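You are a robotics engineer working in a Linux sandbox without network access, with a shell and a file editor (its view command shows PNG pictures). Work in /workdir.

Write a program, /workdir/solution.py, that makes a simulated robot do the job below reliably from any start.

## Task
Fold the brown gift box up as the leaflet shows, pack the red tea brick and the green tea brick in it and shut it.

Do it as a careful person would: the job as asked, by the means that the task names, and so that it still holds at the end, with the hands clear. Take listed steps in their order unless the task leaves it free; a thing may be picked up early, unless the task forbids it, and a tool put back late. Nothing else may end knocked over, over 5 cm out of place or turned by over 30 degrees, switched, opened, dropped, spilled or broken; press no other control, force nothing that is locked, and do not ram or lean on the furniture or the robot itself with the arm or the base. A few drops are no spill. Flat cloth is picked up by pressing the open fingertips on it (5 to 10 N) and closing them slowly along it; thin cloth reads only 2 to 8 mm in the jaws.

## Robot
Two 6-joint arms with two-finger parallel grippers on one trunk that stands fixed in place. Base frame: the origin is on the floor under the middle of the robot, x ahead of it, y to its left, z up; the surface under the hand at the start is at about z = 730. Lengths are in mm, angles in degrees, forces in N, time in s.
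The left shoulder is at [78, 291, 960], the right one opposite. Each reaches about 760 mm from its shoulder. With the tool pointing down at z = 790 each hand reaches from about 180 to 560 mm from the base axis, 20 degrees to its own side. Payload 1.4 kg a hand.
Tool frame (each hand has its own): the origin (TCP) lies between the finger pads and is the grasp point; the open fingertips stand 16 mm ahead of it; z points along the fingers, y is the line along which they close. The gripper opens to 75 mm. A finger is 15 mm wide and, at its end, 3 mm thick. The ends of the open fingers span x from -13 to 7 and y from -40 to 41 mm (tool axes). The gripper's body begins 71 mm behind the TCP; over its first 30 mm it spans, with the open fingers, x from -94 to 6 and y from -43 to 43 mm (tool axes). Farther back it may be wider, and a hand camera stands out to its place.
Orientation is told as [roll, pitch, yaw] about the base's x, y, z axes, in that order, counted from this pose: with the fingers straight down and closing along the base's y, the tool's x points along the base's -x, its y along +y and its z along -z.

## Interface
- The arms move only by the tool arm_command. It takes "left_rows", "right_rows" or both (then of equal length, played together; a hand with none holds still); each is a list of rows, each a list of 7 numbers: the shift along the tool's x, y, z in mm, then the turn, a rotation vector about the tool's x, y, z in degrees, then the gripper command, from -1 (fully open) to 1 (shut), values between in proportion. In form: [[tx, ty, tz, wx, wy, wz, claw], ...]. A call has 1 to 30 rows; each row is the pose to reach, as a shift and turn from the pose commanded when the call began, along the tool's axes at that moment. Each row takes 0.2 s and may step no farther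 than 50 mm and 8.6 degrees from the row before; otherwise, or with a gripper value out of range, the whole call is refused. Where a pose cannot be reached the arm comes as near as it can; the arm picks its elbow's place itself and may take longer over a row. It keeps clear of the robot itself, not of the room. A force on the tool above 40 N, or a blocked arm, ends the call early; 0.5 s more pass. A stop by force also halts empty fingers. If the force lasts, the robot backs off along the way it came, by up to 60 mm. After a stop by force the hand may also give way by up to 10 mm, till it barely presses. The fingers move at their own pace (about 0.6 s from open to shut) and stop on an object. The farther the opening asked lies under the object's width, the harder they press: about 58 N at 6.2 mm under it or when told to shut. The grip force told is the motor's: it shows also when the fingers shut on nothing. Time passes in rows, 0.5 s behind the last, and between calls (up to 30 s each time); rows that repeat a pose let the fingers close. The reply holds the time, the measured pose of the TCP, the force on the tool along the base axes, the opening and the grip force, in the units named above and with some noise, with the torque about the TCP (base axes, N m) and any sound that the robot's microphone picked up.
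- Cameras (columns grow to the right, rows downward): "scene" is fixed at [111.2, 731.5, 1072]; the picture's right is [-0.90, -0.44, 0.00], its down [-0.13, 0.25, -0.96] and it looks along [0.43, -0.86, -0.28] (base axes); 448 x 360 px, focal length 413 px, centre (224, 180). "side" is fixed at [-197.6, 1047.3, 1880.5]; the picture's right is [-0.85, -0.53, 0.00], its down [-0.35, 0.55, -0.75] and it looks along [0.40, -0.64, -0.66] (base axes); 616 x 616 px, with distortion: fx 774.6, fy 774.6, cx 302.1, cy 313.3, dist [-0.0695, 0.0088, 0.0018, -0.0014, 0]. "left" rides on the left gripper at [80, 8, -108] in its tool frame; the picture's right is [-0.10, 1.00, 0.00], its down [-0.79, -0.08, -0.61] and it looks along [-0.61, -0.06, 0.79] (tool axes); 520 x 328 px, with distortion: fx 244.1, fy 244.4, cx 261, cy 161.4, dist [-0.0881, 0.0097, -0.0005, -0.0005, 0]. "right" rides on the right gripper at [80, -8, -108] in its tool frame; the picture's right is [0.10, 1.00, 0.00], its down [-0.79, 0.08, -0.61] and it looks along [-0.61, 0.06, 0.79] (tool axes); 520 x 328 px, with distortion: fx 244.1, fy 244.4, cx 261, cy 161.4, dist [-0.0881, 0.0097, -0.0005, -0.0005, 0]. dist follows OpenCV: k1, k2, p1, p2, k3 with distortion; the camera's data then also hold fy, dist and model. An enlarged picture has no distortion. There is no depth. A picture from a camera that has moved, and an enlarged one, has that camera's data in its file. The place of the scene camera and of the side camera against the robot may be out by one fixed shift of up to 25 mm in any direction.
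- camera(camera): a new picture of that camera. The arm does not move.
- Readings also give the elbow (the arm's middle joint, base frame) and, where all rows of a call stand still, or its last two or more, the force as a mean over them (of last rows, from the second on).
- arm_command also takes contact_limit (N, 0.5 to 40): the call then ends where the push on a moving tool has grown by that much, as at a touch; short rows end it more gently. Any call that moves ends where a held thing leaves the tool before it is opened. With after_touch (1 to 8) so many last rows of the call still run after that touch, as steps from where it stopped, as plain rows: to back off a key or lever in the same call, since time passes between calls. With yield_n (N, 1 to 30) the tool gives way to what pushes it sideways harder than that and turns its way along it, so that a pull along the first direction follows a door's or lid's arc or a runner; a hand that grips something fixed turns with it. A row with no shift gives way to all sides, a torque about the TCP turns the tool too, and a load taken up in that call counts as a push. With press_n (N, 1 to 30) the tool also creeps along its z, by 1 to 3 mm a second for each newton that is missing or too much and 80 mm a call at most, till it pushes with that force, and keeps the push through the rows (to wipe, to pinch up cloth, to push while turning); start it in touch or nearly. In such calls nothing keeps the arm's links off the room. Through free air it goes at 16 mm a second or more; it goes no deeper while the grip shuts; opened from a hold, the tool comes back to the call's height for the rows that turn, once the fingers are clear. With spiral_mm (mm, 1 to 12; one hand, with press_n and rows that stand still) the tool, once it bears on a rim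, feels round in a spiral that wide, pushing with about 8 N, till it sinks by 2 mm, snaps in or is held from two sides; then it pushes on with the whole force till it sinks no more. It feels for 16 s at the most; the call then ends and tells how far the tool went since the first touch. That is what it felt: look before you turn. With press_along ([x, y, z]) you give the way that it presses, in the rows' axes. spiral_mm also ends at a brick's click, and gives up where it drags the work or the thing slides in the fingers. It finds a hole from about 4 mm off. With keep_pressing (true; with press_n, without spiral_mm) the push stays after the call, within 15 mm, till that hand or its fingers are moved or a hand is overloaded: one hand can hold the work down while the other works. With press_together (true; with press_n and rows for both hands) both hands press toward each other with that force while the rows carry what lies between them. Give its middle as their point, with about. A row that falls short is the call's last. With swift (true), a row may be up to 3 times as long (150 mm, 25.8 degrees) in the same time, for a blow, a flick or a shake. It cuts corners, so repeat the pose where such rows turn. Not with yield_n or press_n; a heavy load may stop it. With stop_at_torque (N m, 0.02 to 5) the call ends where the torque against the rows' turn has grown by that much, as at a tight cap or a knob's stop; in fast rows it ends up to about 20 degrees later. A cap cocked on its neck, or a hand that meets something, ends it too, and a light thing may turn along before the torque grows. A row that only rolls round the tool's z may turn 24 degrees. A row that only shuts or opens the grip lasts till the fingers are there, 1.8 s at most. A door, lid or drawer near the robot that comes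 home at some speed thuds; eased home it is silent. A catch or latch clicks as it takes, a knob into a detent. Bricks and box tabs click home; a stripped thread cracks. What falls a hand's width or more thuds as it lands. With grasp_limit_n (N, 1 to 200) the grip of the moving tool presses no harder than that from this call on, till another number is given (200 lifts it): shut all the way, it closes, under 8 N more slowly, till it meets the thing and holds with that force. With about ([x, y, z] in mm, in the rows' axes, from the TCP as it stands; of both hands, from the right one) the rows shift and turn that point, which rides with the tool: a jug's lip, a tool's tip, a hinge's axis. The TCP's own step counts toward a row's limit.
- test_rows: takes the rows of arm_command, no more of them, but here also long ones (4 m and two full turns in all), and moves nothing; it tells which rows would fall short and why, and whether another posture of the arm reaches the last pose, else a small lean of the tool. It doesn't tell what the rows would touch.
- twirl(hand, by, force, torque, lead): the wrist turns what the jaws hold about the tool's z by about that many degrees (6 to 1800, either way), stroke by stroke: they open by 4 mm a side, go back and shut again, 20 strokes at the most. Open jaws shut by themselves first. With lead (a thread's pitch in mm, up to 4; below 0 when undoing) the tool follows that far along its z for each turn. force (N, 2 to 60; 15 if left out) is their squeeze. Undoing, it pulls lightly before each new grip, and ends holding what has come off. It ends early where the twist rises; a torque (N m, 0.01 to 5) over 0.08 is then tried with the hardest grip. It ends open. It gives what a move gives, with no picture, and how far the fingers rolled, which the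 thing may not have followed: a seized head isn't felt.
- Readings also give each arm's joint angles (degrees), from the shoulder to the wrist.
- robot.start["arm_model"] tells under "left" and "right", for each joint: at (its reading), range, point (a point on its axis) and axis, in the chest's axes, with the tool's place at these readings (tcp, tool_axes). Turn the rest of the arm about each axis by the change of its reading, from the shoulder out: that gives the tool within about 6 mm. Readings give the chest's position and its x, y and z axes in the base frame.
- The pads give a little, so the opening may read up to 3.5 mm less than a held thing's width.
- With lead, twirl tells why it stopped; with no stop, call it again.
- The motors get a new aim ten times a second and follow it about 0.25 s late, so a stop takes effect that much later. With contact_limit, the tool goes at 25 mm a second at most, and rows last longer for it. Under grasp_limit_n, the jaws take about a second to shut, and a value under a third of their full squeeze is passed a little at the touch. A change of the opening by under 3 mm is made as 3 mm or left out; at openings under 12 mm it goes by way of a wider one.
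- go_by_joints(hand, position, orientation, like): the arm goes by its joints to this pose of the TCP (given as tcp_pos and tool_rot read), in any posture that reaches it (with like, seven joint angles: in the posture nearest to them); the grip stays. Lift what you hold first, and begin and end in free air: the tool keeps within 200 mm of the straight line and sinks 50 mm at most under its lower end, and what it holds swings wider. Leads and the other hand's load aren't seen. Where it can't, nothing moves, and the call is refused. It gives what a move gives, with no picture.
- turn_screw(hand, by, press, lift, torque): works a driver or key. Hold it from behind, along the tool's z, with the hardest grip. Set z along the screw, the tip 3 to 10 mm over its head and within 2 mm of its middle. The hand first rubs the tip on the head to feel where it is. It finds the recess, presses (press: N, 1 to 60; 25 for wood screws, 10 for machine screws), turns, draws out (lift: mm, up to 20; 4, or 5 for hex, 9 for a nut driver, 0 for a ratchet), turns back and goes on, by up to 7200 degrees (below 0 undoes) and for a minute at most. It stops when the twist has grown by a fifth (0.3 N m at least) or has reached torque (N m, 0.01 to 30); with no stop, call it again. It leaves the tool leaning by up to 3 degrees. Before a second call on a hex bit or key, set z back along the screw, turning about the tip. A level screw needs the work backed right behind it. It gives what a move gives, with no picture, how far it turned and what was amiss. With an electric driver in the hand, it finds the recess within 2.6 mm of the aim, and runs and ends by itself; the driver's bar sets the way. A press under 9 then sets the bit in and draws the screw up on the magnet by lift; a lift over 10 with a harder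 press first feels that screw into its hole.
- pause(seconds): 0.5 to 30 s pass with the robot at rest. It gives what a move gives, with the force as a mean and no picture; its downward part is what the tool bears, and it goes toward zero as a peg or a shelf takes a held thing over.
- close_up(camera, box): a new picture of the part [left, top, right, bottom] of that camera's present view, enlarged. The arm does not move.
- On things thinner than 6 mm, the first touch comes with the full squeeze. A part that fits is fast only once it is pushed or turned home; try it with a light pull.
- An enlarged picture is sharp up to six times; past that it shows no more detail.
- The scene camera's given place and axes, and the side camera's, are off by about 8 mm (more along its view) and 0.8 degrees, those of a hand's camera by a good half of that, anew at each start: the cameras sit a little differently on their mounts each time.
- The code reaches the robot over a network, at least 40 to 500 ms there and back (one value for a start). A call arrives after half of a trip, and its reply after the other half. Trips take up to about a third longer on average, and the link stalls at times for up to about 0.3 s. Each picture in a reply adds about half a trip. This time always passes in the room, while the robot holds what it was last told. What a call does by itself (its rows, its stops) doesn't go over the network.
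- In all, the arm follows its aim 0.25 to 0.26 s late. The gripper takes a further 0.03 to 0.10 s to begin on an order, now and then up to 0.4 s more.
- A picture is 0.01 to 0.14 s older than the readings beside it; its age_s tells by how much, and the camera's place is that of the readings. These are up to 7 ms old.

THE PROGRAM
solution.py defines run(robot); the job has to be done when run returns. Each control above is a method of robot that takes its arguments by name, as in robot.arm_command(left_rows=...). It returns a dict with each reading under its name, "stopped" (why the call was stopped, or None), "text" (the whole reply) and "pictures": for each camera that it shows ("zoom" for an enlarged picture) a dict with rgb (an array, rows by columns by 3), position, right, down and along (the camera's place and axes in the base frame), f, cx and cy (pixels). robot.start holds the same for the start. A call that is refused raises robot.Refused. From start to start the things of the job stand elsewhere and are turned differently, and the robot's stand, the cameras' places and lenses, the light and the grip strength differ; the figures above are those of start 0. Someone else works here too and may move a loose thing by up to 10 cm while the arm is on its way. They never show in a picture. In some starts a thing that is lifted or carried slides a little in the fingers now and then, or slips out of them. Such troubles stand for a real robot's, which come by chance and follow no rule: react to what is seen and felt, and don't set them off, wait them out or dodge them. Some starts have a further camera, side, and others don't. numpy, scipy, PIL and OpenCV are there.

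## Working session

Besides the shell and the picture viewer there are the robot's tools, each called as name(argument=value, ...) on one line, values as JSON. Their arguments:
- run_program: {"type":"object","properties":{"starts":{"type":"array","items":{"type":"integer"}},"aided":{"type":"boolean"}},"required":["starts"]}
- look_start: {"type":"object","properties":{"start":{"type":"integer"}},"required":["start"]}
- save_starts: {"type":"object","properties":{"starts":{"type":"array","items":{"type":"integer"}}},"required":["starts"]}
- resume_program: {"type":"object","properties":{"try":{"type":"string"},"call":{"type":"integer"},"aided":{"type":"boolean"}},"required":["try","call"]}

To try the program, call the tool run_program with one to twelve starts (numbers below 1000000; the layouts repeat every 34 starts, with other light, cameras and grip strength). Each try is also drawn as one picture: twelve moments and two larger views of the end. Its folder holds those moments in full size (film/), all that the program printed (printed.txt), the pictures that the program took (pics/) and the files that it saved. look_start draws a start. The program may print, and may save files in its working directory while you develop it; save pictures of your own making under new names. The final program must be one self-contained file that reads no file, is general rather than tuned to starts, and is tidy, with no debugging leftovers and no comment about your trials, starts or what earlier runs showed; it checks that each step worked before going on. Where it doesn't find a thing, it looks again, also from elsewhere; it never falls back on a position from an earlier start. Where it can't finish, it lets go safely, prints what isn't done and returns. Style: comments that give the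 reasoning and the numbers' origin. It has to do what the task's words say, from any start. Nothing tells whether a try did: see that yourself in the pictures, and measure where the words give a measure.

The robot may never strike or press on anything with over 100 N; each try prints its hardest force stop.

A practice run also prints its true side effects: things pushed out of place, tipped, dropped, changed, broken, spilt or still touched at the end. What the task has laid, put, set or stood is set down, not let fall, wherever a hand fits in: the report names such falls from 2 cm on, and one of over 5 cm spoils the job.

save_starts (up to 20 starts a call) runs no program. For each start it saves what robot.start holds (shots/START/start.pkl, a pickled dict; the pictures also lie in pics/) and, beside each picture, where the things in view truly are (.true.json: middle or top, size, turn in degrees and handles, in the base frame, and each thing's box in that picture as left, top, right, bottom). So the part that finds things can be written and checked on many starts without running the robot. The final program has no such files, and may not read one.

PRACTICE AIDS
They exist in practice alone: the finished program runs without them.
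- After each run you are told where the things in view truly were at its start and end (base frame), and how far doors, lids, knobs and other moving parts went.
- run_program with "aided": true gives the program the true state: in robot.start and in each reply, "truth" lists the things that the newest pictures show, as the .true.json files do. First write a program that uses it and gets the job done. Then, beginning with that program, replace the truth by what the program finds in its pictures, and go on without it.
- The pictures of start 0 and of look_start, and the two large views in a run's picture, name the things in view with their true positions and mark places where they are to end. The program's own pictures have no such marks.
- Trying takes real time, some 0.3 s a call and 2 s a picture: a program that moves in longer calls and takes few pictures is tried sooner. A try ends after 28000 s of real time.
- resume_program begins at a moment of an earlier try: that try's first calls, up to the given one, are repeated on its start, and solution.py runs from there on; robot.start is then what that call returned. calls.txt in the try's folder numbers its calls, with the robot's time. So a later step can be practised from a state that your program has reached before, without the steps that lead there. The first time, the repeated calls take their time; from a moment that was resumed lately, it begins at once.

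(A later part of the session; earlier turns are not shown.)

```bash
cd /workdir; cp -r src bak/src_run57; wc -l src/*; cat src/f_work.py
```

```text
   138 src/a_geom.py
   115 src/b_arm.py
   425 src/c_see.py
   251 src/d_rig.py
   110 src/e_plan.py
   865 src/f_work.py
   193 src/g_pack.py
   148 src/h_job.py
  2245 total


# ---------------------------------------------------------------- the pieces of work
class Crease:
    """Tool poses about a crease. Its frame has y inward and z up; a positive roll leans the hand inward."""

    def __init__(self, frame, flip, lean):
        self.frame, self.flip, self.lean = frame, flip, lean

    def tool(self, y, z, roll, inner=0.0):
        """The pose (box frame) with the point `inner` mm inward of the fingertips' middle at (y, z)."""
        axes = rot(X, -roll) @ rot(Y, self.lean) @ rot(Z, 90 - 90 * self.flip) @ DOWN
        return self.frame @ tool_at((0, y, z), axes, self.flip * inner)

    def where(self, tool, inner=0.0):
        """(y, z) of that point for a tool pose in the box frame."""
        return carry(inv(self.frame) @ tool, (0, self.flip * inner, TIP))[1:]


def on_panel(angle, reach, off=0.0):
    """(y, z) of a point `reach` out from the crease and `off` to the inside of the panel's middle plane."""
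    return vec(-reach * cos(angle) + off * sin(angle), CARD / 2 + reach * sin(angle) + off * cos(angle))


def clear_of_walls(M, front):
    """Whether the shut fingers at M (box frame) keep off the sides, and off the front wall if that stands."""
    P = carry(M, np.concatenate([np.linspace(tip, root, 30) for tip, root in (
        ((6.5, y, TIP), (6.5, 5 * y, -40)) for y in (3, -3))] + [np.linspace((-6, 0, TIP), (-80, 0, -60), 40)]))
    P = P[P[:, 2] < 50]
    return not ((abs(P[:, 1]) > 72) & (abs(P[:, 0]) < 125)).any() and not (front and (P[:, 0] < -50).any())


def holding_stances(point, away, front=False, cost=0):
    """Ways to stand shut fingertips on the base at `point`, upright or leaning toward `away` (degrees)."""
    tilts = [(0, 0)] + [(lean, away + turn) for lean in (15, 28) for turn in (-50, 0, 50)]
    poses = [(lean, tool_at((*point, CARD), rot(rot(Z, way) @ Y, lean) @ rot(Z, yaw) @ DOWN))
             for lean, way in tilts for yaw in range(0, 360, 45)]
    return [Stance([M, shifted(M, 50 * Z)], 0, cost + lean / 10) for lean, M in poses if clear_of_walls(M, front)]


class Work:
    """A piece of work for one hand. If it has `holds`, the other hand presses the base down meanwhile."""
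    hands, holds, hand, stance, hold = HANDS, (), HANDS[0], None, None
    least = ENOUGH  # with a smaller margin, the box is moved first
    shapes = ()  # the crease angles that it may leave, done or not
    needs_table = np.zeros((1, 3))  # box points that must lie over the table

    @staticmethod
    def gap(balls, hold_balls):
        return gap_between(balls, hold_balls).min()

    def suits(self, boxes, rig):
        """Whether the box may lie so, the arms' reach apart."""
        return (self.needs_table @ np.swapaxes(boxes[..., :3, :3], -1, -2))[..., 0].min(-1) + boxes[..., 0, 3] > rig.near - 18

    def start(self, rig, hand, stance, hold):
        self.rig, self.world, self.hand, self.stance, self.hold = rig, rig.world, hand, stance, hold

    def placed(self, M, push=(0, 0, 0)):
        """A box-frame pose in the base frame, commanded past it so far that the tips push so (box frame, N)."""
        box = self.world.box()
        return loaded(self.hand, box @ M, box[:3, :3] @ push)

    def tool(self):
        return inv(self.world.box()) @ self.rig.true(self.hand)

    def go(self, *way, **options):
        return self.rig.go(self.hand, *way, **options)

    def touch(self, tool):
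        """Lowers the hand in steps to where the box-frame pose `tool` should touch. Returns how much higher it does."""
        self.go(self.placed(shifted(tool, 8 * Z)), step=10)
        offset, free = self.rig.settle(self.hand, self.placed(shifted(tool, 8 * Z))) * (1, 1, 0), self.rig.force(self.hand)[2]
        for height in (4, 1.5, -1, -4, -7):
            self.go(shifted(self.placed(tool), offset + height * Z), step=3)
            if self.rig.force(self.hand)[2] > max(free, 0) + 3:
                break
        log('touch', height, f1(offset), f1(self.tool()[:3, 3] - tool[:3, 3]), f0(self.rig.force(self.hand)))
        return self.tool()[2, 3] - tool[2, 3]

    def hold_down(self, press):
        rig, hand = self.rig, OTHER[self.hand]
        down, above = self.hold.poses[:2]
        rig.travel(hand, self.world.box() @ above, 0)
        rig.look(hand)
        down = self.world.box() @ down
        rig.go(hand, shifted(down, 8 * Z), step=12, hold=0)
        rig.go(hand, loaded(hand, down, -0.7 * press * Z), step=3, hold=2)
        for _ in range(3):
            missing = press - rig.force(hand)[2]
            if missing < 4:
                break
            rig.go(hand, shifted(rig.aim(hand), -min(missing / 2.5, 5) * Z), step=3, hold=2)
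        st('hold')

    def grip_card(self, force):
        self.rig.grip(self.hand, 0, force)
        st('gripped')
        if not self.rig.has_card(self.hand):
            raise Again('the jaws have missed the card')

    def let_up(self):
        hand = OTHER[self.hand]
        self.rig.go(hand, self.world.box() @ self.hold.poses[1], step=12)


class Panel(Work):
    """Stands up a panel that lies flat on the table, with one hand: pinch, bite, and squeeze past upright."""
    BITE, BITE_WIDTH = 55, 22
    inside, roll, misses = 6, 37, 0  # of the pinch

    def __init__(self, name, frames, length, overfold=0, enough=0, swing=124):
        self.name, self.length, self.overfold, self.enough, self.swing = name, length, overfold, enough, swing
        self.shapes = [{name: angle} for angle in range(0, 105, 6)]
        self.needs_table = np.array([carry(frame, (0, -length - 15, 0)) for frame in frames])
        creases = [Crease(frame, flip, lean) for frame in frames for flip in (1, -1) for lean in (0, -8, 8, -15, 15)]
        self.stances = [Stance(self.passes(c), 45, abs(c.lean) / 3, crease=c) for c in creases]

    def passes(self, crease):
        return [crease.tool(5, 0, self.roll, 22), crease.tool(-self.length, 5, self.BITE - 90),
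                crease.tool(-self.length - 10, 45, self.BITE - 90), crease.tool(14, 22, 34), crease.tool(0, 70, 0)]

    def approach(self, step):
        """Goes to where the step begins, and looks."""
        rig, crease, length = self.rig, self.stance.crease, self.length
        if step == self.pinch:
            width = self.inside + length + 6
            rig.travel(self.hand, self.placed(crease.tool(self.inside, 45, -2, width / 2)), width, clear=40)
        elif step == self.bite:
            rig.travel(self.hand, self.lower_pad((-length - 12, 30), self.BITE_WIDTH), self.BITE_WIDTH, clear=25)
        else:
            rig.travel(self.hand, self.placed(crease.tool(length + 10, length + 14, 3, OPEN / 2)), OPEN, clear=45)
        rig.look(self.hand, self.shapes)

    def land(self, inside, roll, width):
        """Sets the inner fingertip down `inside` the crease. Returns the height that it reads there."""
        return CARD + self.touch(self.stance.crease.tool(inside, CARD, roll, width / 2)) - 0.5

    def pinch(self):
        """Clamps the panel between its crease and its cut edge and rolls the hand about the crease.

        Both fingertips must bear at first: the inner on the card, the outer on the table, 2.8 mm lower. The hand's
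        true roll is known to 2 degrees only, so another is tried after a miss. The edge would soon slide off the
        pad's end, so a first, short roll only bends it up for a second. Returns whether both went through.
        """
        rig, crease, length, inside, press = self.rig, self.stance.crease, self.length, self.inside, 27
        span, level, rolls = inside + length, (-3, -5.2, -1)[self.misses % 3], 0

        def at(roll, width, force, above=0, y=inside):
            return self.placed(crease.tool(y, floor + above, roll, width / 2), -force * Z)

        def rolled(roll):  # as the panel rises, the inner fingertip slides up to the crease and the jaws follow
            return at(roll, np.interp(roll, (10, 25), (span - 2, min(span - 2, length - 4.7 * (inside > 4)))), press)

        floor = self.land(inside + 2, level, span + 6)
        with suppress(Again):  # a panel that pops out of the jaws ends the call
            for roll in 22, self.roll:
                self.go(at(level, span + 6, 0.6 * press, y=inside + 2), (at(level, span, press), span), step=2.5, turn=4)
                floor -= np.clip((press - 4 - rig.force(self.hand)[2]) / 2.5, 0, 4)
                st('level', level)
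                clamped = at(level, span, press)
                self.go((clamped, 0), clamped, clamped, *map(rolled, np.linspace(0, roll, 9)[1:]),
                        turn=2.4, hold=2 + 6 * rolls, grasp_limit_n=12.5)
                st('rolled', f1(crease.where(self.tool(), rig.width(self.hand) / 2)))
                if rig.width(self.hand) < length - 9:
                    break
                self.go((at(roll, span + 6, press / 2), span + 6), hold=2, loose=True, grasp_limit_n=200)
                rolls += 1
        if rolls < 2:
            self.go(shifted(rig.true(self.hand), 14 * Z), loose=True)
        self.go((at(10, span + 12, 0, 6 if rolls == 2 else 20), span + 12), at(0, span + 12, 0, 35), loose=True, grasp_limit_n=200)
        self.misses += rolls == 0
        self.world.expect(self.name, max((4, 14, 0.63 * self.roll)[rolls], self.world.angle(self.name)), 4)
        self.world.loosen(Tracker.BOX, 3, 1)
        st('pinched', rolls)
        return rolls == 2

    def lower_pad(self, point, width, roll=BITE - 90):
        return self.placed(self.stance.crease.tool(*point, roll, -width / 2))

    def feel_table(self, width):
        """Touches the table outside the raised edge with the lower finger. Returns the height that it reads."""
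        # The finger's back touches 1.5 mm under its pad's end.
        return vec(0, self.touch(self.stance.crease.tool(-self.length - 12, 1.5, self.BITE - 90, -width / 2)))

    def bite(self):
        """Slips the lower pad under the raised edge, shuts, and swings the panel up about its crease."""
        rig, crease, length, width, to = self.rig, self.stance.crease, self.length, self.BITE_WIDTH, self.swing
        along, across = on_panel(self.BITE, 1) - on_panel(self.BITE, 0), on_panel(self.BITE, 0, 1) - on_panel(0, 0)
        edge, lift = on_panel(self.world.angle(self.name), length), self.feel_table(width)
        depth = min(16, (edge[1] - 4.4) / along[1])
        before, under = edge + 5 * along - width / 2 * across + lift, edge - 1.2 * across - depth * along + lift
        before[1] = max(before[1], under[1] + 1)
        self.go(self.lower_pad(before + (-2, 5), width), self.lower_pad(before, width), step=5)
        offset = rig.settle(self.hand, self.lower_pad(before, width))
        self.go(shifted(self.lower_pad(under + (1.5, 0), width), offset), step=3, hold=2)
        st('under', f1(under), f1(crease.where(self.tool(), -width / 2)), f1(offset))
        rig.grip(self.hand, 0, 45, rows=3)
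        st('bit')

        def swung(angle):
            return self.placed(crease.tool(*(on_panel(angle, length - depth) + lift), angle - 90))

        if rig.width(self.hand) < 1:
            self.go((self.lower_pad(before + (-2, 5), width), width), step=5, grasp_limit_n=200)
            self.world.expect(self.name, self.world.angle(self.name) - 6, 5)
            return
        self.world.loosen(Tracker.BOX, 10, 3)
        self.go(swung(self.BITE), *map(swung, np.linspace(self.BITE, to, 10)), step=4, turn=4, hold=12)
        st('swung')
        flat = 1.2 < rig.width(self.hand) < 2.4  # wider, the pads had only the edge between them, at a slant
        self.world.expect(self.name, (0.54 if flat else 0.42) * to, 8)
        self.go(*map(swung, np.linspace(to, 75, 5)), (swung(75), 30), swung(75), swung(75),
                self.placed(crease.tool(*on_panel(75, length + 25), -15)), loose=True, grasp_limit_n=200)
        st('bitten')

    def squeeze(self):
        """With the inner fingertip standing on the card, the outer one folds the panel far past upright."""
        rig, crease, length, overfold, press = self.rig, self.stance.crease, self.length, self.overfold, 27
        first = self.world.angle(self.name)
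        inside = min(OPEN - 10 - length * cos(min(first, 90)), length + 20)  # the outer finger clears the edge by 10
        self.go(self.placed(crease.tool(inside, length + 8, 3, OPEN / 2)), hold=0)
        floor = self.land(inside, 3, OPEN)

        def at(angle, force=press):
            y, z = on_panel(angle, length - 9, -2) - (inside, 4)  # a leaning finger stands on its back corner
            roll = min(np.degrees(np.arctan2(z, -y)), np.interp(angle, (75, 120), (3, 28)))
            width = (inside * sin(angle) + 2.6 * cos(angle) + 2) / sin(angle - roll)
            push = crease.frame[:3, :3] @ vec(0, force / 9, -force)  # the inward part spares the inner tip's friction
            return self.placed(crease.tool(inside, floor, roll, width / 2), push), width

        self.go(self.placed(crease.tool(inside, floor, 3, OPEN / 2), -0.85 * press * Z), step=3)
        self.go(*map(at, np.linspace(70, overfold, 16)), step=3, turn=2.5, hold=2)
        st('over', f'in{inside:.0f} w{at(overfold)[1]:.0f}', f1(crease.where(self.tool(), rig.width(self.hand) / 2) - (0, floor)))
        rig.wait(10)
        st('held')
        self.world.expect(self.name, 0.57 * overfold, 6)
        for ear in (name for name in HINGES if PANELS[name][0] == self.name):
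            self.world.expect(ear, -11, 3)  # a side folded so far wedges its ears backward
        self.go(*[at(angle, 12) for angle in (130, 115, 100, 85)], (at(70, 3)[0], OPEN), step=5, turn=5, hold=0, loose=True)
        self.go(self.placed(crease.tool(inside, length + 20, 3, OPEN / 2)), step=15, hold=0, loose=True)
        self.world.loosen(Tracker.BOX, 3, 1)
        st('squeezed')

    def next_step(self, enough, doubt=0):
        angle = self.world.angle(self.name)
        if angle > enough:
            return None
        return self.pinch if self.length * sin(min(angle, 90)) < 8 else self.bite if angle < 56 + doubt else self.squeeze

    def do(self):
        """The angle shows best from where the next step begins, so each step is chosen again from there."""
        enough = self.enough
        for _ in range(12):
            step = self.next_step(enough)
            self.approach(step)
            if step in (self.next_step(enough, doubt) for doubt in (-4, 4)):
                if step is None:
                    return
                step()
                enough -= 2 * (step == self.squeeze)  # each further squeeze gains less than a picture errs
        raise Again(f'the {self.name} does not stay up')


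def side_work(side):
    s = SIGN[side]
    return Panel(side + ' side', [planar(x, 81.5 * s, 90 + 90 * s) for x in (0, -40, 40)], 39.4, 151, 84)


def wing_work(side):
    s = SIGN[side]
    return Panel(side + ' lid wing', [planar(178, 77 * s, 90 + 90 * s)], 31.3, 165, 88)
< truncated lines 283-582 >
...s 20 degrees past that.
        """
        wall = np.interp(turn, (self.turn, max(110, self.turn + 50)), (self.wall, 90))
        return on_panel(wall, 39) + on_panel(turn, reach, off) - on_panel(0, 0)

    def behind(self, crease, turn, back=0.0):
        """The pose with the shut fingers behind the lid's end."""
        if turn < 65:  # the lid's end rides on the finger's back, which thickens by 0.17 mm for each mm
            end = self.point(turn, 122.6, -1.4)
            under = np.clip((end[1] - 7) / sin(55), 0, 30)
            tip = end + under * vec(cos(55), -sin(55)) - (2.5 + 0.17 * under) * vec(sin(55), cos(55))
        else:
            tip = self.point(turn, 92, -np.interp(turn, (65, 180), (4.5, 2.7)))
        return crease.tool(tip[0] - back, max(tip[1], 5), -35)

    def pushing(self, turn, force=2):
        """2 N near the lid's end make the crease's moment."""
        return self.placed(self.behind(self.stance.crease, turn), force * vec(-sin(turn), 0, cos(turn)))

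    def note_angles(self):
        self.wall = self.world.angle('back wall')
        self.turn = self.wall + self.world.angle('lid')

    def get_behind(self):
        self.note_angles()
        self.rig.travel(self.hand, self.placed(shifted(self.behind(self.stance.crease, self.turn, 45), 25 * Z)), 0, clear=25)
        self.rig.look(self.hand, [shape for shape in self.shapes if shape['back wall'] < 60])
        self.note_angles()
        self.go(*[self.placed(self.behind(self.stance.crease, self.turn, back)) for back in (25, 0)], step=8, hold=0)


class BackUp(Lid):
    """Lifts the lid by its flap, gets a finger under it, and pushes till the back wall stands."""
    name = 'back wall'
    shapes = [{'back wall': wall, 'lid': lid} for wall in (0, 10, 20, 32, 43) for lid in (0, 8, 25, 45)]

    def __init__(self):
        self.stances = [Stance([self.on_flap(c, 0), self.on_flap(c, 42), self.behind(c, 12, 45), self.behind(c, 55),
                                self.behind(c, 112)], 20, abs(c.lean) / 4, crease=c) for c in self.creases]
        self.holds = holding_stances((-10, 25), 180, True) + holding_stances((-10, -25), 180, True)

    def on_flap(self, crease, turn, up=14):
        """The pose with the flap between the jaws; it stands about 65 degrees off the lid."""
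        roll = -20 + 0.76 * turn
        return crease.tool(*(self.point(turn, 122.6) + up * vec(sin(roll), cos(roll))), roll)

    def lift(self):
        rig, crease = self.rig, self.stance.crease
        self.wall = self.turn = 0
        rig.travel(self.hand, self.placed(self.on_flap(crease, 0, 55)), 34)
        rig.look(self.hand)
        self.go(self.placed(self.on_flap(crease, 0)), step=12)
        self.grip_card(45)
        self.go(*[self.placed(self.on_flap(crease, turn), 1.5 * Z) for turn in np.linspace(5, 42, 8)], step=12, hold=10)
        st('lifted')
        *lowering, low = (self.placed(self.on_flap(crease, turn)) for turn in (32, 22, 14))
        self.go(*lowering, low, (low, 34), low, low, self.placed(self.on_flap(crease, 14, 60)), loose=True, grasp_limit_n=200)
        self.world.expect('back wall', 10, 4)
        self.world.expect('lid', 4, 3)
        st('let go')

    def do(self):
        rig, world, crease = self.rig, self.world, self.stance.crease
        self.hold_down(15)
        self.note_angles()
        if self.turn < 9:
            self.lift()
        self.get_behind()
        if self.turn < 7:
            raise Again('the lid still lies flat')
        self.go(*map(self.pushing, self.turn + (114 - self.turn) * np.linspace(0, 1, 20) ** 1.3), step=14, hold=6)
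        st('stands')
        self.go(*map(self.pushing, np.linspace(112, 55, 8)), self.placed(self.behind(crease, 55, 40)), hold=0)
        world.expect('back wall', 43, 5)
        world.expect('lid', 8, 4)
        rig.look(self.hand, self.shapes)
        self.let_up()
        st('back up')
        if world.angle('back wall') < 30:  # an ear has stood in its way
            rig.done -= {side + ' back ear' for side in HANDS}
            raise Again('the back wall has not come upright')


class Shut(Lid):
    """One hand leans the lid over and pins the box; the other takes the lid's end in its open jaws and tucks it in.

    Its outer fingertip folds the flap and its inner one keeps the lid down. Only the flap's spring against
    the inner wall holds the lid shut, so the flap is folded no farther than it must be to go in.
    """
    name, least = 'lid', 11
    ROLL, DEPTH, WIDTH = -45, 19, 21  # the front hand's lean, how far from the flap's crease it bears, its opening
    shapes = [{'back wall': wall, 'lid': lid, 'lid flap': flap} for wall, lid, flap in (
        (87, 93, 85), (86, 89, 89), (86, 84, 94), (43, 8, 56), (48, 25, 58), (52, 44, 60), (52, 58, 62))]

    def __init__(self):
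        self.stances = [Stance([self.behind(c, 55, 45), self.behind(c, 95), self.behind(c, 150), self.on_ridge(),
                                self.on_ridge()], 0, crease=c) for c in self.creases if not c.lean]
        creases = [Crease(FRONT, flip, 0) for flip in (1, -1)]
        self.holds = [Stance([self.on_wall(c), shifted(self.on_wall(c), vec(-20, 0, 40)), self.thumb(c, 142, 55),
                              self.thumb(c, 156, 55), self.astride(c, 46, -30), *self.round_flap(c),
                              self.astride(c, 43, 3), self.astride(c, 75, 3), c.tool(-60, 115, -15)], 0, crease=c)
                      for c in creases]

    @staticmethod
    def gap(balls, hold_balls):
        """The two hands pass their poses in step."""
        return min(gap_between(a, b) for a, b in zip(balls, hold_balls))

    def on_wall(self, crease):
        return crease.tool(3, 41.8, self.ROLL, -2.5)

    def round_flap(self, crease):
        """The way up from the wall top, clear of the flap of the leaning lid."""
        return [shifted(self.on_wall(crease), vec(x, 0, z)) for x, z in ((-45, 20), (-45, 85))]

    @staticmethod
    def on_ridge(up=0, back=0):
        """The pose that rests the slanted edge of the fingers' fin on the ridge between back wall and lid."""
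        axes = HALF_TURN[:3, :3] @ DOWN
        return pose(axes, vec(67.5 + back, 0, 41.3 + up) - axes @ vec(-24, 0, -3.5))

    def thumb(self, crease, turn, flap, back=0):
        """The pose with the outer fingertip on the flap, when the lid's root has given `back` mm."""
        slant = 270 - turn - flap
        y, z = (vec(133.3 + back, 40.4) + 122.6 * vec(cos(turn), sin(turn)) - self.DEPTH * vec(sin(slant), cos(slant))
                + (CARD / 2 + 1.3) * vec(-cos(slant), sin(slant)) - 1.3 * vec(sin(self.ROLL), cos(self.ROLL)))
        return crease.tool(y, z, self.ROLL, -self.WIDTH / 2 - 1.3)

    def astride(self, crease, z, roll):
        """The pose with the outer fingertip over the wall top and the inner one over the lid."""
        return crease.tool(3, z, roll, -self.WIDTH / 2)

    def tuck(self):
        """Returns the offset that the front hand's friction took."""
        rig, world, front, crease, flap_side = self.rig, self.world, OTHER[self.hand], self.stance.crease, self.hold.crease
        rest = world.angle('lid flap')

        def thumb(turn, flap):
            """The pose that the readings should show, and the push that makes the crease's 0.095 N m."""
            folded = np.clip((flap - rest) / (100 - rest), 0, 1)
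            M = world.box() @ self.thumb(flap_side, turn, flap, -2.3 + 5.3 * folded)
            push = world.box()[:3, :3] @ (vec(-cos(turn), 0, -sin(turn)) * 95 / self.DEPTH * folded)
            return shifted(M, 0.8 * (push - M[:3, 2] * (push @ M[:3, 2]))), push

        def pushing(turn, flap):
            return shifted(loaded(front, *thumb(turn, flap)), offset)

        def note(tag):
            st(tag, f1(crease.where(self.tool())), f1(flap_side.where(inv(world.box()) @ rig.true(front), -self.WIDTH / 2)))

        self.hold_down(18)
        self.get_behind()
        self.go(*map(self.pushing, np.linspace(self.turn, 145, 16)), self.pushing(150, 0), step=14)
        note('leaning')
        world.expect('back wall', 90, 2)
        world.expect('lid', 60, 4)
        rig.go(front, world.box() @ shifted(self.on_wall(flap_side), 6 * Z), step=6, hold=0)
        rig.go(front, *(world.box() @ self.round_flap(flap_side)), (shifted(thumb(140, rest)[0], 10 * Z), self.WIDTH), step=20)
        rig.look(front)
        rig.go(front, thumb(144, rest)[0], step=8)
        offset = rig.settle(front, thumb(144, rest)[0])
        rig.go(front, *[pushing(turn, rest) for turn in (148, 152, 156)], step=5, loose=True)
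        note('taken')
        self.go(shifted(rig.aim(self.hand), 10 * Z), self.placed(self.behind(crease, 150, 80)), self.placed(self.on_ridge(60)))
        rig.look(self.hand)
        self.go(self.placed(self.on_ridge(10)), step=12)
        behind = rig.settle(self.hand, self.placed(self.on_ridge(10)))
        self.go(shifted(self.placed(self.on_ridge(), (-4, 0, -17)), behind), step=3, hold=2)
        note('ridge')
        for _ in range(3):
            missing = 21 - rig.force(self.hand)[2]
            if missing < 3:
                break
            self.go(shifted(rig.aim(self.hand), -min(missing / 2, 5) * Z), step=3, hold=2)
            note('ridge')
        world.loosen(Tracker.BOX, 4, 1.5)
        world.expect('lid', 66, 3)
        rig.look(front)
        note('placed')
        behind = rig.aim(self.hand)[:3, 3] - self.placed(self.on_ridge(), (-4, 0, -20))[:3, 3]

        def pin(forward):
            return shifted(self.placed(self.on_ridge(), (-forward, 0, -20)), behind)

        for turn, flap, forward in ((156, 70, 6), (158, 85, 7), (159, 96, 8), (160, 106, 8), (165, 107, 8), (169.5, 105, 8)):
            rig.go(front, pushing(turn, flap), step=2, hold=2, beside=pin(forward), loose=True)
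            note(f'turn{turn}')
        over = world.box() @ self.astride(flap_side, 44, -30)
        rig.go(front, shifted(loaded(front, over, -2 * Z), offset), step=2, turn=2, hold=2, beside=pin(4), loose=True)
        note('released')
        self.go(self.placed(self.on_ridge(10)), step=3, hold=0)
        self.go(self.placed(self.on_ridge(70, 110)))
        for name, angle in self.shapes[0].items():
            world.expect(name, angle, 2)
        return offset

    def do(self):
        rig, world, front, flap_side = self.rig, self.world, OTHER[self.hand], self.hold.crease
        self.note_angles()
        if self.turn < 165:
            offset = self.tuck()
        else:
            offset = vec(0, 0, 0)
            rig.travel(front, world.box() @ self.astride(flap_side, 75, 3), self.WIDTH)
        for enough in (176, 173, 170):  # pictures tell the lid's turn to 5 degrees
            down = world.box() @ self.astride(flap_side, 43, 3)
            rig.go(front, *[shifted(loaded(front, down, -force * Z), offset) for force in (3, 10)], step=3, turn=3, hold=10, loose=True)
            st('pressed')
            rig.go(front, shifted(down, 15 * Z), step=4, hold=0, loose=True)
            rig.go(front, world.box() @ flap_side.tool(-60, 115, -15), hold=10)
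            world.loosen(Tracker.BOX, 5, 2)
            rig.look(front, self.shapes)
            self.note_angles()
            st('shut', self.turn)
            if self.turn > enough:
                return
            if self.turn < 160:  # the flap is not in
                break
            rig.go(front, world.box() @ self.astride(flap_side, 75, 3))
        raise Again('the lid does not stay shut')


class Handle(Work):
    """Slides the box over the table by one of its standing sides."""
    name = 'moving the box'

    def __init__(self, sides):
        self.stances = []
        for side, x, flip, lean in itertools.product(sides, (0, -20, 20), (1, -1), (0, -15, 15)):
            crease = Crease(planar(x, 81.5 * SIGN[side], 90 + 90 * SIGN[side]), flip, lean)
            grasp = crease.tool(-1, 18, -3)
            fin = carry(grasp, np.linspace((-6, 0, TIP), (-51.5, 0, -33), 20))
            if abs(fin[fin[:, 2] < 46, 0]).max() < 48:  # clear of the ears
                self.stances.append(Stance([grasp, crease.tool(-3, 70, -3)], 30, abs(lean) / 5))

    def legs(self, way, rig):
        """Splits the way into parts (hand, stance, box poses), each as long as one grip can take the box."""
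        grips = list(itertools.product(HANDS, self.stances))
        margin, found, at = np.array([margins(*grip, way, rig)[0] for grip in grips]), [], 0
        while at < len(way) - 1:
            least = np.minimum.accumulate(margin[:, at:], axis=1)
            counts = (least > ENOUGH).sum(1)
            best = max(range(len(grips)), key=lambda i: (counts[i], least[i, max(counts[i] - 1, 0)]))
            if counts[best] < 2:
                break
            found.append((*grips[best], way[at:at + counts[best]]))
            at += counts[best] - 1
        return len(way) - 1 - at, found

    def do(self, way):
        rig, world = self.rig, self.world
        grasp, above = self.stance.poses
        rig.travel(self.hand, self.placed(above), 36)
        rig.look(self.hand)
        self.go(self.placed(grasp), step=12)
        self.grip_card(45)
        held = inv(world.box()) @ rig.true(self.hand)
        try:
            self.go(*[box @ grasp for box in way], step=14, turn=4, hold=2)
        finally:
            box = rig.true(self.hand) @ inv(held)
            world.x[Tracker.BOX] = *box[:2, 3], heading(box)
            world.loosen(Tracker.BOX, 10, 3)
        here = rig.true(self.hand)
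        self.go((here, 30), here, here, self.placed(above), step=15, loose=True, grasp_limit_n=200)
        rig.look(self.hand)
        st('moved')


class Drag(Work):
    """Draws the box over the table with the open fingertips pressed on its base, where no side can be gripped."""
    name, WIDTH = 'drawing the box nearer', 50

    def __init__(self):
        poses = [(lean, tool_at((20, 0, CARD), rot(Z, yaw) @ rot(Y, lean) @ DOWN))
                 for yaw in range(0, 360, 30) for lean in (0, -15, 15, -28)]
        self.stances = [Stance([M, shifted(M, 55 * Z)], self.WIDTH, abs(lean) / 10) for lean, M in poses]

    def do(self, goal):
        rig, world = self.rig, self.world
        down, above = self.stance.poses
        rig.travel(self.hand, self.placed(above), self.WIDTH)
        rig.look(self.hand)
        down, before = shifted(down, self.touch(down) * Z), world.box()
        pressing, shift = self.placed(down, -10 * Z), goal[:3, 3] - before[:3, 3]
        self.go(pressing, step=3)
        try:
            self.go(shifted(pressing, shift + 16 * unit(shift)), step=6, hold=2)  # the soft arm trails by that much
        finally:
            world.x[:2] += (rig.true(self.hand) - before @ down)[:2, 3] - 6 * unit(shift)[:2]
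            world.loosen(Tracker.BOX, 15, 5)
        st('dragged', f0(shift))
        self.go(shifted(rig.aim(self.hand), 15 * Z), self.placed(above), step=10)
        rig.look(self.hand)
```

```bash
cd /workdir; cat src/h_job.py; cat dev/mk.sh; cat dev/dbg.py | head -150
```

```text
# ---------------------------------------------------------------- the job
LOOKOUTS = (290, 190, 980), (290, 330, 960), (360, 140, 980)


def overlook(rig, headings, shapes=()):
    """Finds the box from high above, with all three cameras. Returns their pictures."""
    for x, y, z in LOOKOUTS:
        for hand in HANDS:
            rig.travel(hand, tool_at((x, y * SIGN[hand], z), rot(Z, -15 * SIGN[hand]) @ DOWN), OPEN)
        for hand in HANDS:
            if rig.mount[hand] is None:
                rig.mount[hand], score = rig.calibrate(hand)
                log('cal', hand, '%.2f' % score, f1(rig.mount[hand][:3, 3]))
        pictures = [rig.picture(viewer) for viewer in ('scene', *HANDS)]
        met = rig.world.find(pictures, headings)
        if shapes:
            met = np.mean([rig.world.follow(picture, shapes) for picture in pictures])
        st('overlook', f'{met:.2f}', f1(rig.world.x[:3]), *[f'{ab(n)}={a:.0f}' for n, a in rig.world.angles().items() if abs(a) > 2])
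        if met > 0.5:
            for picture in pictures[1:]:
                rig.world.check_ears(picture)
            return pictures
    raise Stuck('the box is not in sight')


def survey(rig):
    """Finds the blank and the bricks. The blank lies on the table and clear of the leaflet, which tells the room."""
    rig.world.x[:2] = 420, 0
    pictures = overlook(rig, range(0, 360, 8))
    corners = carry(rig.world.box(), box_corners({}))
    rig.near, rig.far = corners[:, 0].min(), corners[:, 0].max() + 10
    rig.bricks = {colour: best_sighting(sightings(rig, pictures, colour), ROUGH) for colour in BRICK_HAND}
    st('found', round(rig.near), round(rig.far))


def move_box(rig, handle, goal):
    for _ in range(4):
        left, legs = min((handle.legs(way, rig) for way in ways_to(rig, goal)), key=lambda plan: (plan[0], len(plan[1])))
        if not legs:
            return
        hand, stance, way = legs[0]
        log('move', hand, len(way), f0(goal[:2, 3]), round(heading(goal)))
        rig.rest(OTHER[hand])
        handle.start(rig, hand, stance, None)
        handle.do(way)
        if len(legs) == 1:
            return


def drag_box(rig, drag, work):
    """Draws the box, unturned, to the nearest place where `work` is well in reach."""
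    here, steps = rig.world.box(), range(-120, 121, 20)
    goals = within_room(rig, np.array([shifted(here, vec(x, y, 0)) for x in steps for y in steps]))
    if len(goals):
        goal = goals[np.argmax(np.minimum(promise(work, goals, rig), 12) - np.linalg.norm((goals - here)[:, :2, 3], axis=1) / 25)]
        grips = list(itertools.product(HANDS, drag.stances))
        found = [margins(*grip, np.array([here, goal]), rig)[0].min() for grip in grips]
        log('drag', f0(goal[:2, 3]), round(max(found)))
        if max(found) > 0 and np.linalg.norm(goal - here) > 10:
            hand, stance = grips[np.argmax(found)]
            rig.rest(OTHER[hand])
            drag.start(rig, hand, stance, None)
            drag.do(goal)


def still_to_do(rig, steps):
    """The steps with their unfinished works. An ear that has been knocked back is folded again."""
    for side, (end, wall) in itertools.product(HANDS, (('front', 'tabs'), ('back', 'back wall'))):
        if wall not in rig.done and rig.world.angle(f'{side} {end} ear') < Ear.IN:
            rig.done.discard(f'{side} {end} ear')
    return [left for left in ([work for work in step if work.name not in rig.done] for step in steps) if left]


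def work_through(rig, all_steps):
    """Does the steps in their order; within a step, whichever work the arms reach best comes first."""
    failures, failed, moves = Counter(), None, 0
    while rig.reply['time'] < rig.deadline:
        work = failed
        try:
            if failed:
                for hand in failed.hand, OTHER[failed.hand]:
                    rig.back_off(hand)
                overlook(rig, heading(rig.world.box()) + np.arange(-64, 65, 8), failed.shapes)
                failed = None
                mark('recovered')
            steps, box = still_to_do(rig, all_steps), rig.world.box()
            if not steps:
                return
            (margin, hand, stance, hold), work = max(
                ((choose(work, box, rig), work) for work in steps[0]),
                key=lambda found: found[0][0] - 99 * (not found[1].suits(box, rig)))
            handle = Handle([side for side in HANDS if side + ' side' in rig.done])
            if moves < 3 and (margin < work.least or not work.suits(box, rig)):
                moves += 1
                if handle.stances and choose(handle, box, rig)[0] > ENOUGH:
                    work = handle
                    move_box(rig, handle, best_station(rig, steps, handle))
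                elif margin < 2 and not rig.done & {colour + ' tea brick' for colour in BRICK_HAND}:
                    wanted, work = handle if handle.stances else work, Drag()
                    drag_box(rig, work, wanted)
                mark('moved')
                continue
            log('WORK', work.name, hand, round(margin))
            if margin < -5:
                raise Stuck(f'the {work.name} is out of reach')
            work.start(rig, hand, stance, hold)
            for arm in HANDS:
                rig.rest(arm)
            work.do()
            rig.done.add(work.name)
            moves = 0
            mark(work.name)
        except Again as trouble:
            st('AGAIN', work.name, str(trouble)[:90])
            failed, moves = work, 0
            failures[work.name] += 1
            if failures[work.name] > 4:
                raise Stuck(f'{work.name}: {trouble}')
            for stance in (work.stance, work.hold):  # another way to stand may do better
                if stance:
                    stance.cost += 1.5
    raise Stuck('the job has taken far too long')


def job():
    """The leaflet's steps, with the bricks set aside first and packed before the lid is shut."""
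    return [[Park(colour) for colour in BRICK_HAND], [side_work(side) for side in HANDS],
            [Ear(side, 'front') for side in HANDS], [FrontEdge()], [FrontUp()], [FrontRoll()],
            [Ear(side, 'back') for side in HANDS], [wing_work(side) for side in HANDS] + [flap_work()],
            [BackUp()], [Pack(colour) for colour in BRICK_HAND], [Shut()]]


def run(robot):
    rig, steps = Rig(robot), job()
    try:
        survey(rig)
        work_through(rig, steps)
    except (Stuck, Again) as trouble:
        log('STUCK', trouble)
        for hand in HANDS:
            rig.back_off(hand)
        print(f'Stopped: {trouble}. Not done:', ', '.join(work.name for step in still_to_do(rig, steps) for work in step))
    for hand in HANDS:
        with suppress(Again):
            rig.rest(hand)
    st('END')
# usage: mk.sh MINUTES  (wall-clock limit of the next run, from now)
cd /workdir; echo $(( $(date +%s) + 60 * ${1:-45} )) > dev/wall.txt; cat src/[a-h]_*.py dev/dbg.py > solution.py; python3 -m py_compile solution.py


# ---- development harness
import pickle, copy, sys, os, time, resource
WALL = float(open('/workdir/dev/wall.txt').read())
LOG = open('log.txt', 'a')
def log(*a):
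    print(*a, file=LOG); LOG.flush()
f1 = lambda v: '[' + ' '.join('%.1f' % x for x in v) + ']'
f0 = lambda v: '[' + ' '.join('%.0f' % x for x in v) + ']'
ab = lambda k: ''.join(w[0] for w in k.split()).upper() if k != 'lid' else 'LID'
T0 = time.time()
class Dev:
    truth = {}; calls = 0; rig = None; saved = []; shown = {}
class OutOfTime(Exception): pass
class Proxy:
    def __init__(s, robot):
        s._r = robot; s.start = robot.start; s.Refused = robot.Refused; s.note(robot.start)
    def note(s, r):
        for t in r.get('truth', []): Dev.truth[t['name'].replace('brown gift box', 'box').replace('box ', '')] = t
        if 'left_tcp_pos' in r:
            extra = [l[:160] for l in r['text'].split('\n') if l and not l.startswith(('time', 'left_', 'right_', 'chest', 'left joints', 'right joints')) and 'as much as was asked' not in l and 'stops so far' not in l]
            if extra and Dev.calls: log('  #', Dev.calls, extra)
        return r
    def __getattr__(s, name):
        def call(**k):
            if time.time() > WALL: log('WALL', Dev.calls); raise OutOfTime()
            r = getattr(s._r, name)(**k); Dev.calls += 1
            return s.note(r)
        return call
def st(tag, *more):
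    rig = Dev.rig; w = rig.world; tr = Dev.truth; s = ''
    for h in HANDS:
        if rig.read(h)[2, 3] < 830 and abs(rig.read(h)[1, 3]) < 410 or rig.width(h) < 70:
            s += f" {h[0]}:F{f0(w.box()[:3, :3].T @ rig.force(h))} w{rig.width(h)} g{rig.reply[h + '_grasp_force']:.0f}"
    if 'box' in tr:
        b = tr['box']; now = {k: t['now'] for k, t in tr.items() if 'now' in t}
        s += f" B{f0(b['centre'][:2])}{wrap(b['yaw'] + 90):.0f}{' tilt%d' % b['tilt'] if b['tilt'] else ''}"
        s += ''.join(f" {ab(k)}={a:.0f}" for k, a in now.items() if abs(a - Dev.shown.get(k, 0)) > 0.7); Dev.shown.update({k: a for k, a in now.items() if abs(a - Dev.shown.get(k, 0)) > 0.7})
    log(f"{tag} c{Dev.calls} t{rig.reply['time']:.0f}" + s, *more)
def snap(v): Dev.rig.robot.camera(camera=v)
_look = Rig.look
def look(self, viewer, *a, **k):
    w = self.world; tr = Dev.truth; met = -1
    try:
        met = _look(self, viewer, *a, **k)
    finally:
        off = ''.join(f" {ab(n)}={w.angle(n):.0f}/{tr[n]['now']:.0f}" for n in HINGES if n in tr and abs(w.angle(n) - tr[n]['now']) > 4)
        log(f"  look {viewer} c{Dev.calls} met{met:.2f} box{f1(w.x[:3])} err{f1(w.x[Tracker.VIEWER[viewer]])}{off}")
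    return met
Rig.look = look
_picture = Rig.picture
def picture(self, viewer):
    p = _picture(self, viewer); os.makedirs('seen', exist_ok=True)
    pickle.dump(dict(x=self.world.x, P=self.world.P, tint=self.tint[viewer], place=p.place, pivot=p.pivot, hidden=np.packbits(p.hidden), viewer=viewer, truth=Dev.truth), open(f'seen_{Dev.calls:04d}.pkl', 'wb'))
    return p
Rig.picture = picture
def mark(name, **more):
    """a moment that a later try can resume from"""
    rig = Dev.rig
    Dev.saved.append(dict(name=name, calls=Dev.calls, time=rig.reply['time'], truth=dict(Dev.truth), x=rig.world.x.copy(), P=rig.world.P.copy(), more=more,
                          rig=copy.deepcopy({k: v for k, v in rig.__dict__.items() if k not in ('robot', 'world', 'last_picture')})))
    pickle.dump(Dev.saved, open('marks.pkl', 'wb')); log(f'== mark {name} call {Dev.calls} t{rig.reply["time"]:.0f} wall{time.time() - T0:.0f} cpu{time.process_time():.0f} mb{resource.getrusage(0).ru_maxrss >> 10}')
    if name in open('/workdir/dev/stop.txt').read().split(','): raise OutOfTime()
def begin(robot):
    """the rig, fresh or as it was at the mark of an earlier try that this try resumes; and that mark's name"""
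    import glob
    rig = Dev.rig = _Rig.__new__(_Rig)
    t = robot.start.get('time', 0)
    if t:
        for f in sorted(glob.glob('/workdir/runs/*/marks.pkl'), reverse=True):
            marks = pickle.load(open(f, 'rb'))
            hit = [i for i, m in enumerate(marks) if abs(m['time'] - t) < 1.0 and np.allclose(m['rig']['reply']['left_tcp_pos'] + m['rig']['reply']['right_tcp_pos'], robot.start['left_tcp_pos'] + robot.start['right_tcp_pos'], atol=3)]
            if hit:
                m = marks[hit[-1]]; Dev.saved = marks[:hit[-1] + 1]; Dev.truth.update(m['truth']); rig.__init__(Proxy(robot)); Dev.calls = m['calls']
                rig.__dict__.update(copy.deepcopy(m['rig'])); rig.world.x, rig.world.P = m['x'].copy(), m['P'].copy(); rig.wanted = dict(rig.command); Dev.shown.clear()
                log('resumed', f, m['name']); return rig, m['name']
        raise RuntimeError('no mark at %s' % t)
    rig.__init__(Proxy(robot))
    return rig, None

_run, _Rig = run, Rig
def run(robot):
    global Rig, survey
    rig, at = begin(robot)
    Rig = lambda robot: rig
    if at:
        survey = lambda rig: None; rig.done = set(rig.done); rig.deadline = robot.start['time'] + PATIENCE
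    try: _run(robot)
    except OutOfTime: pass
```

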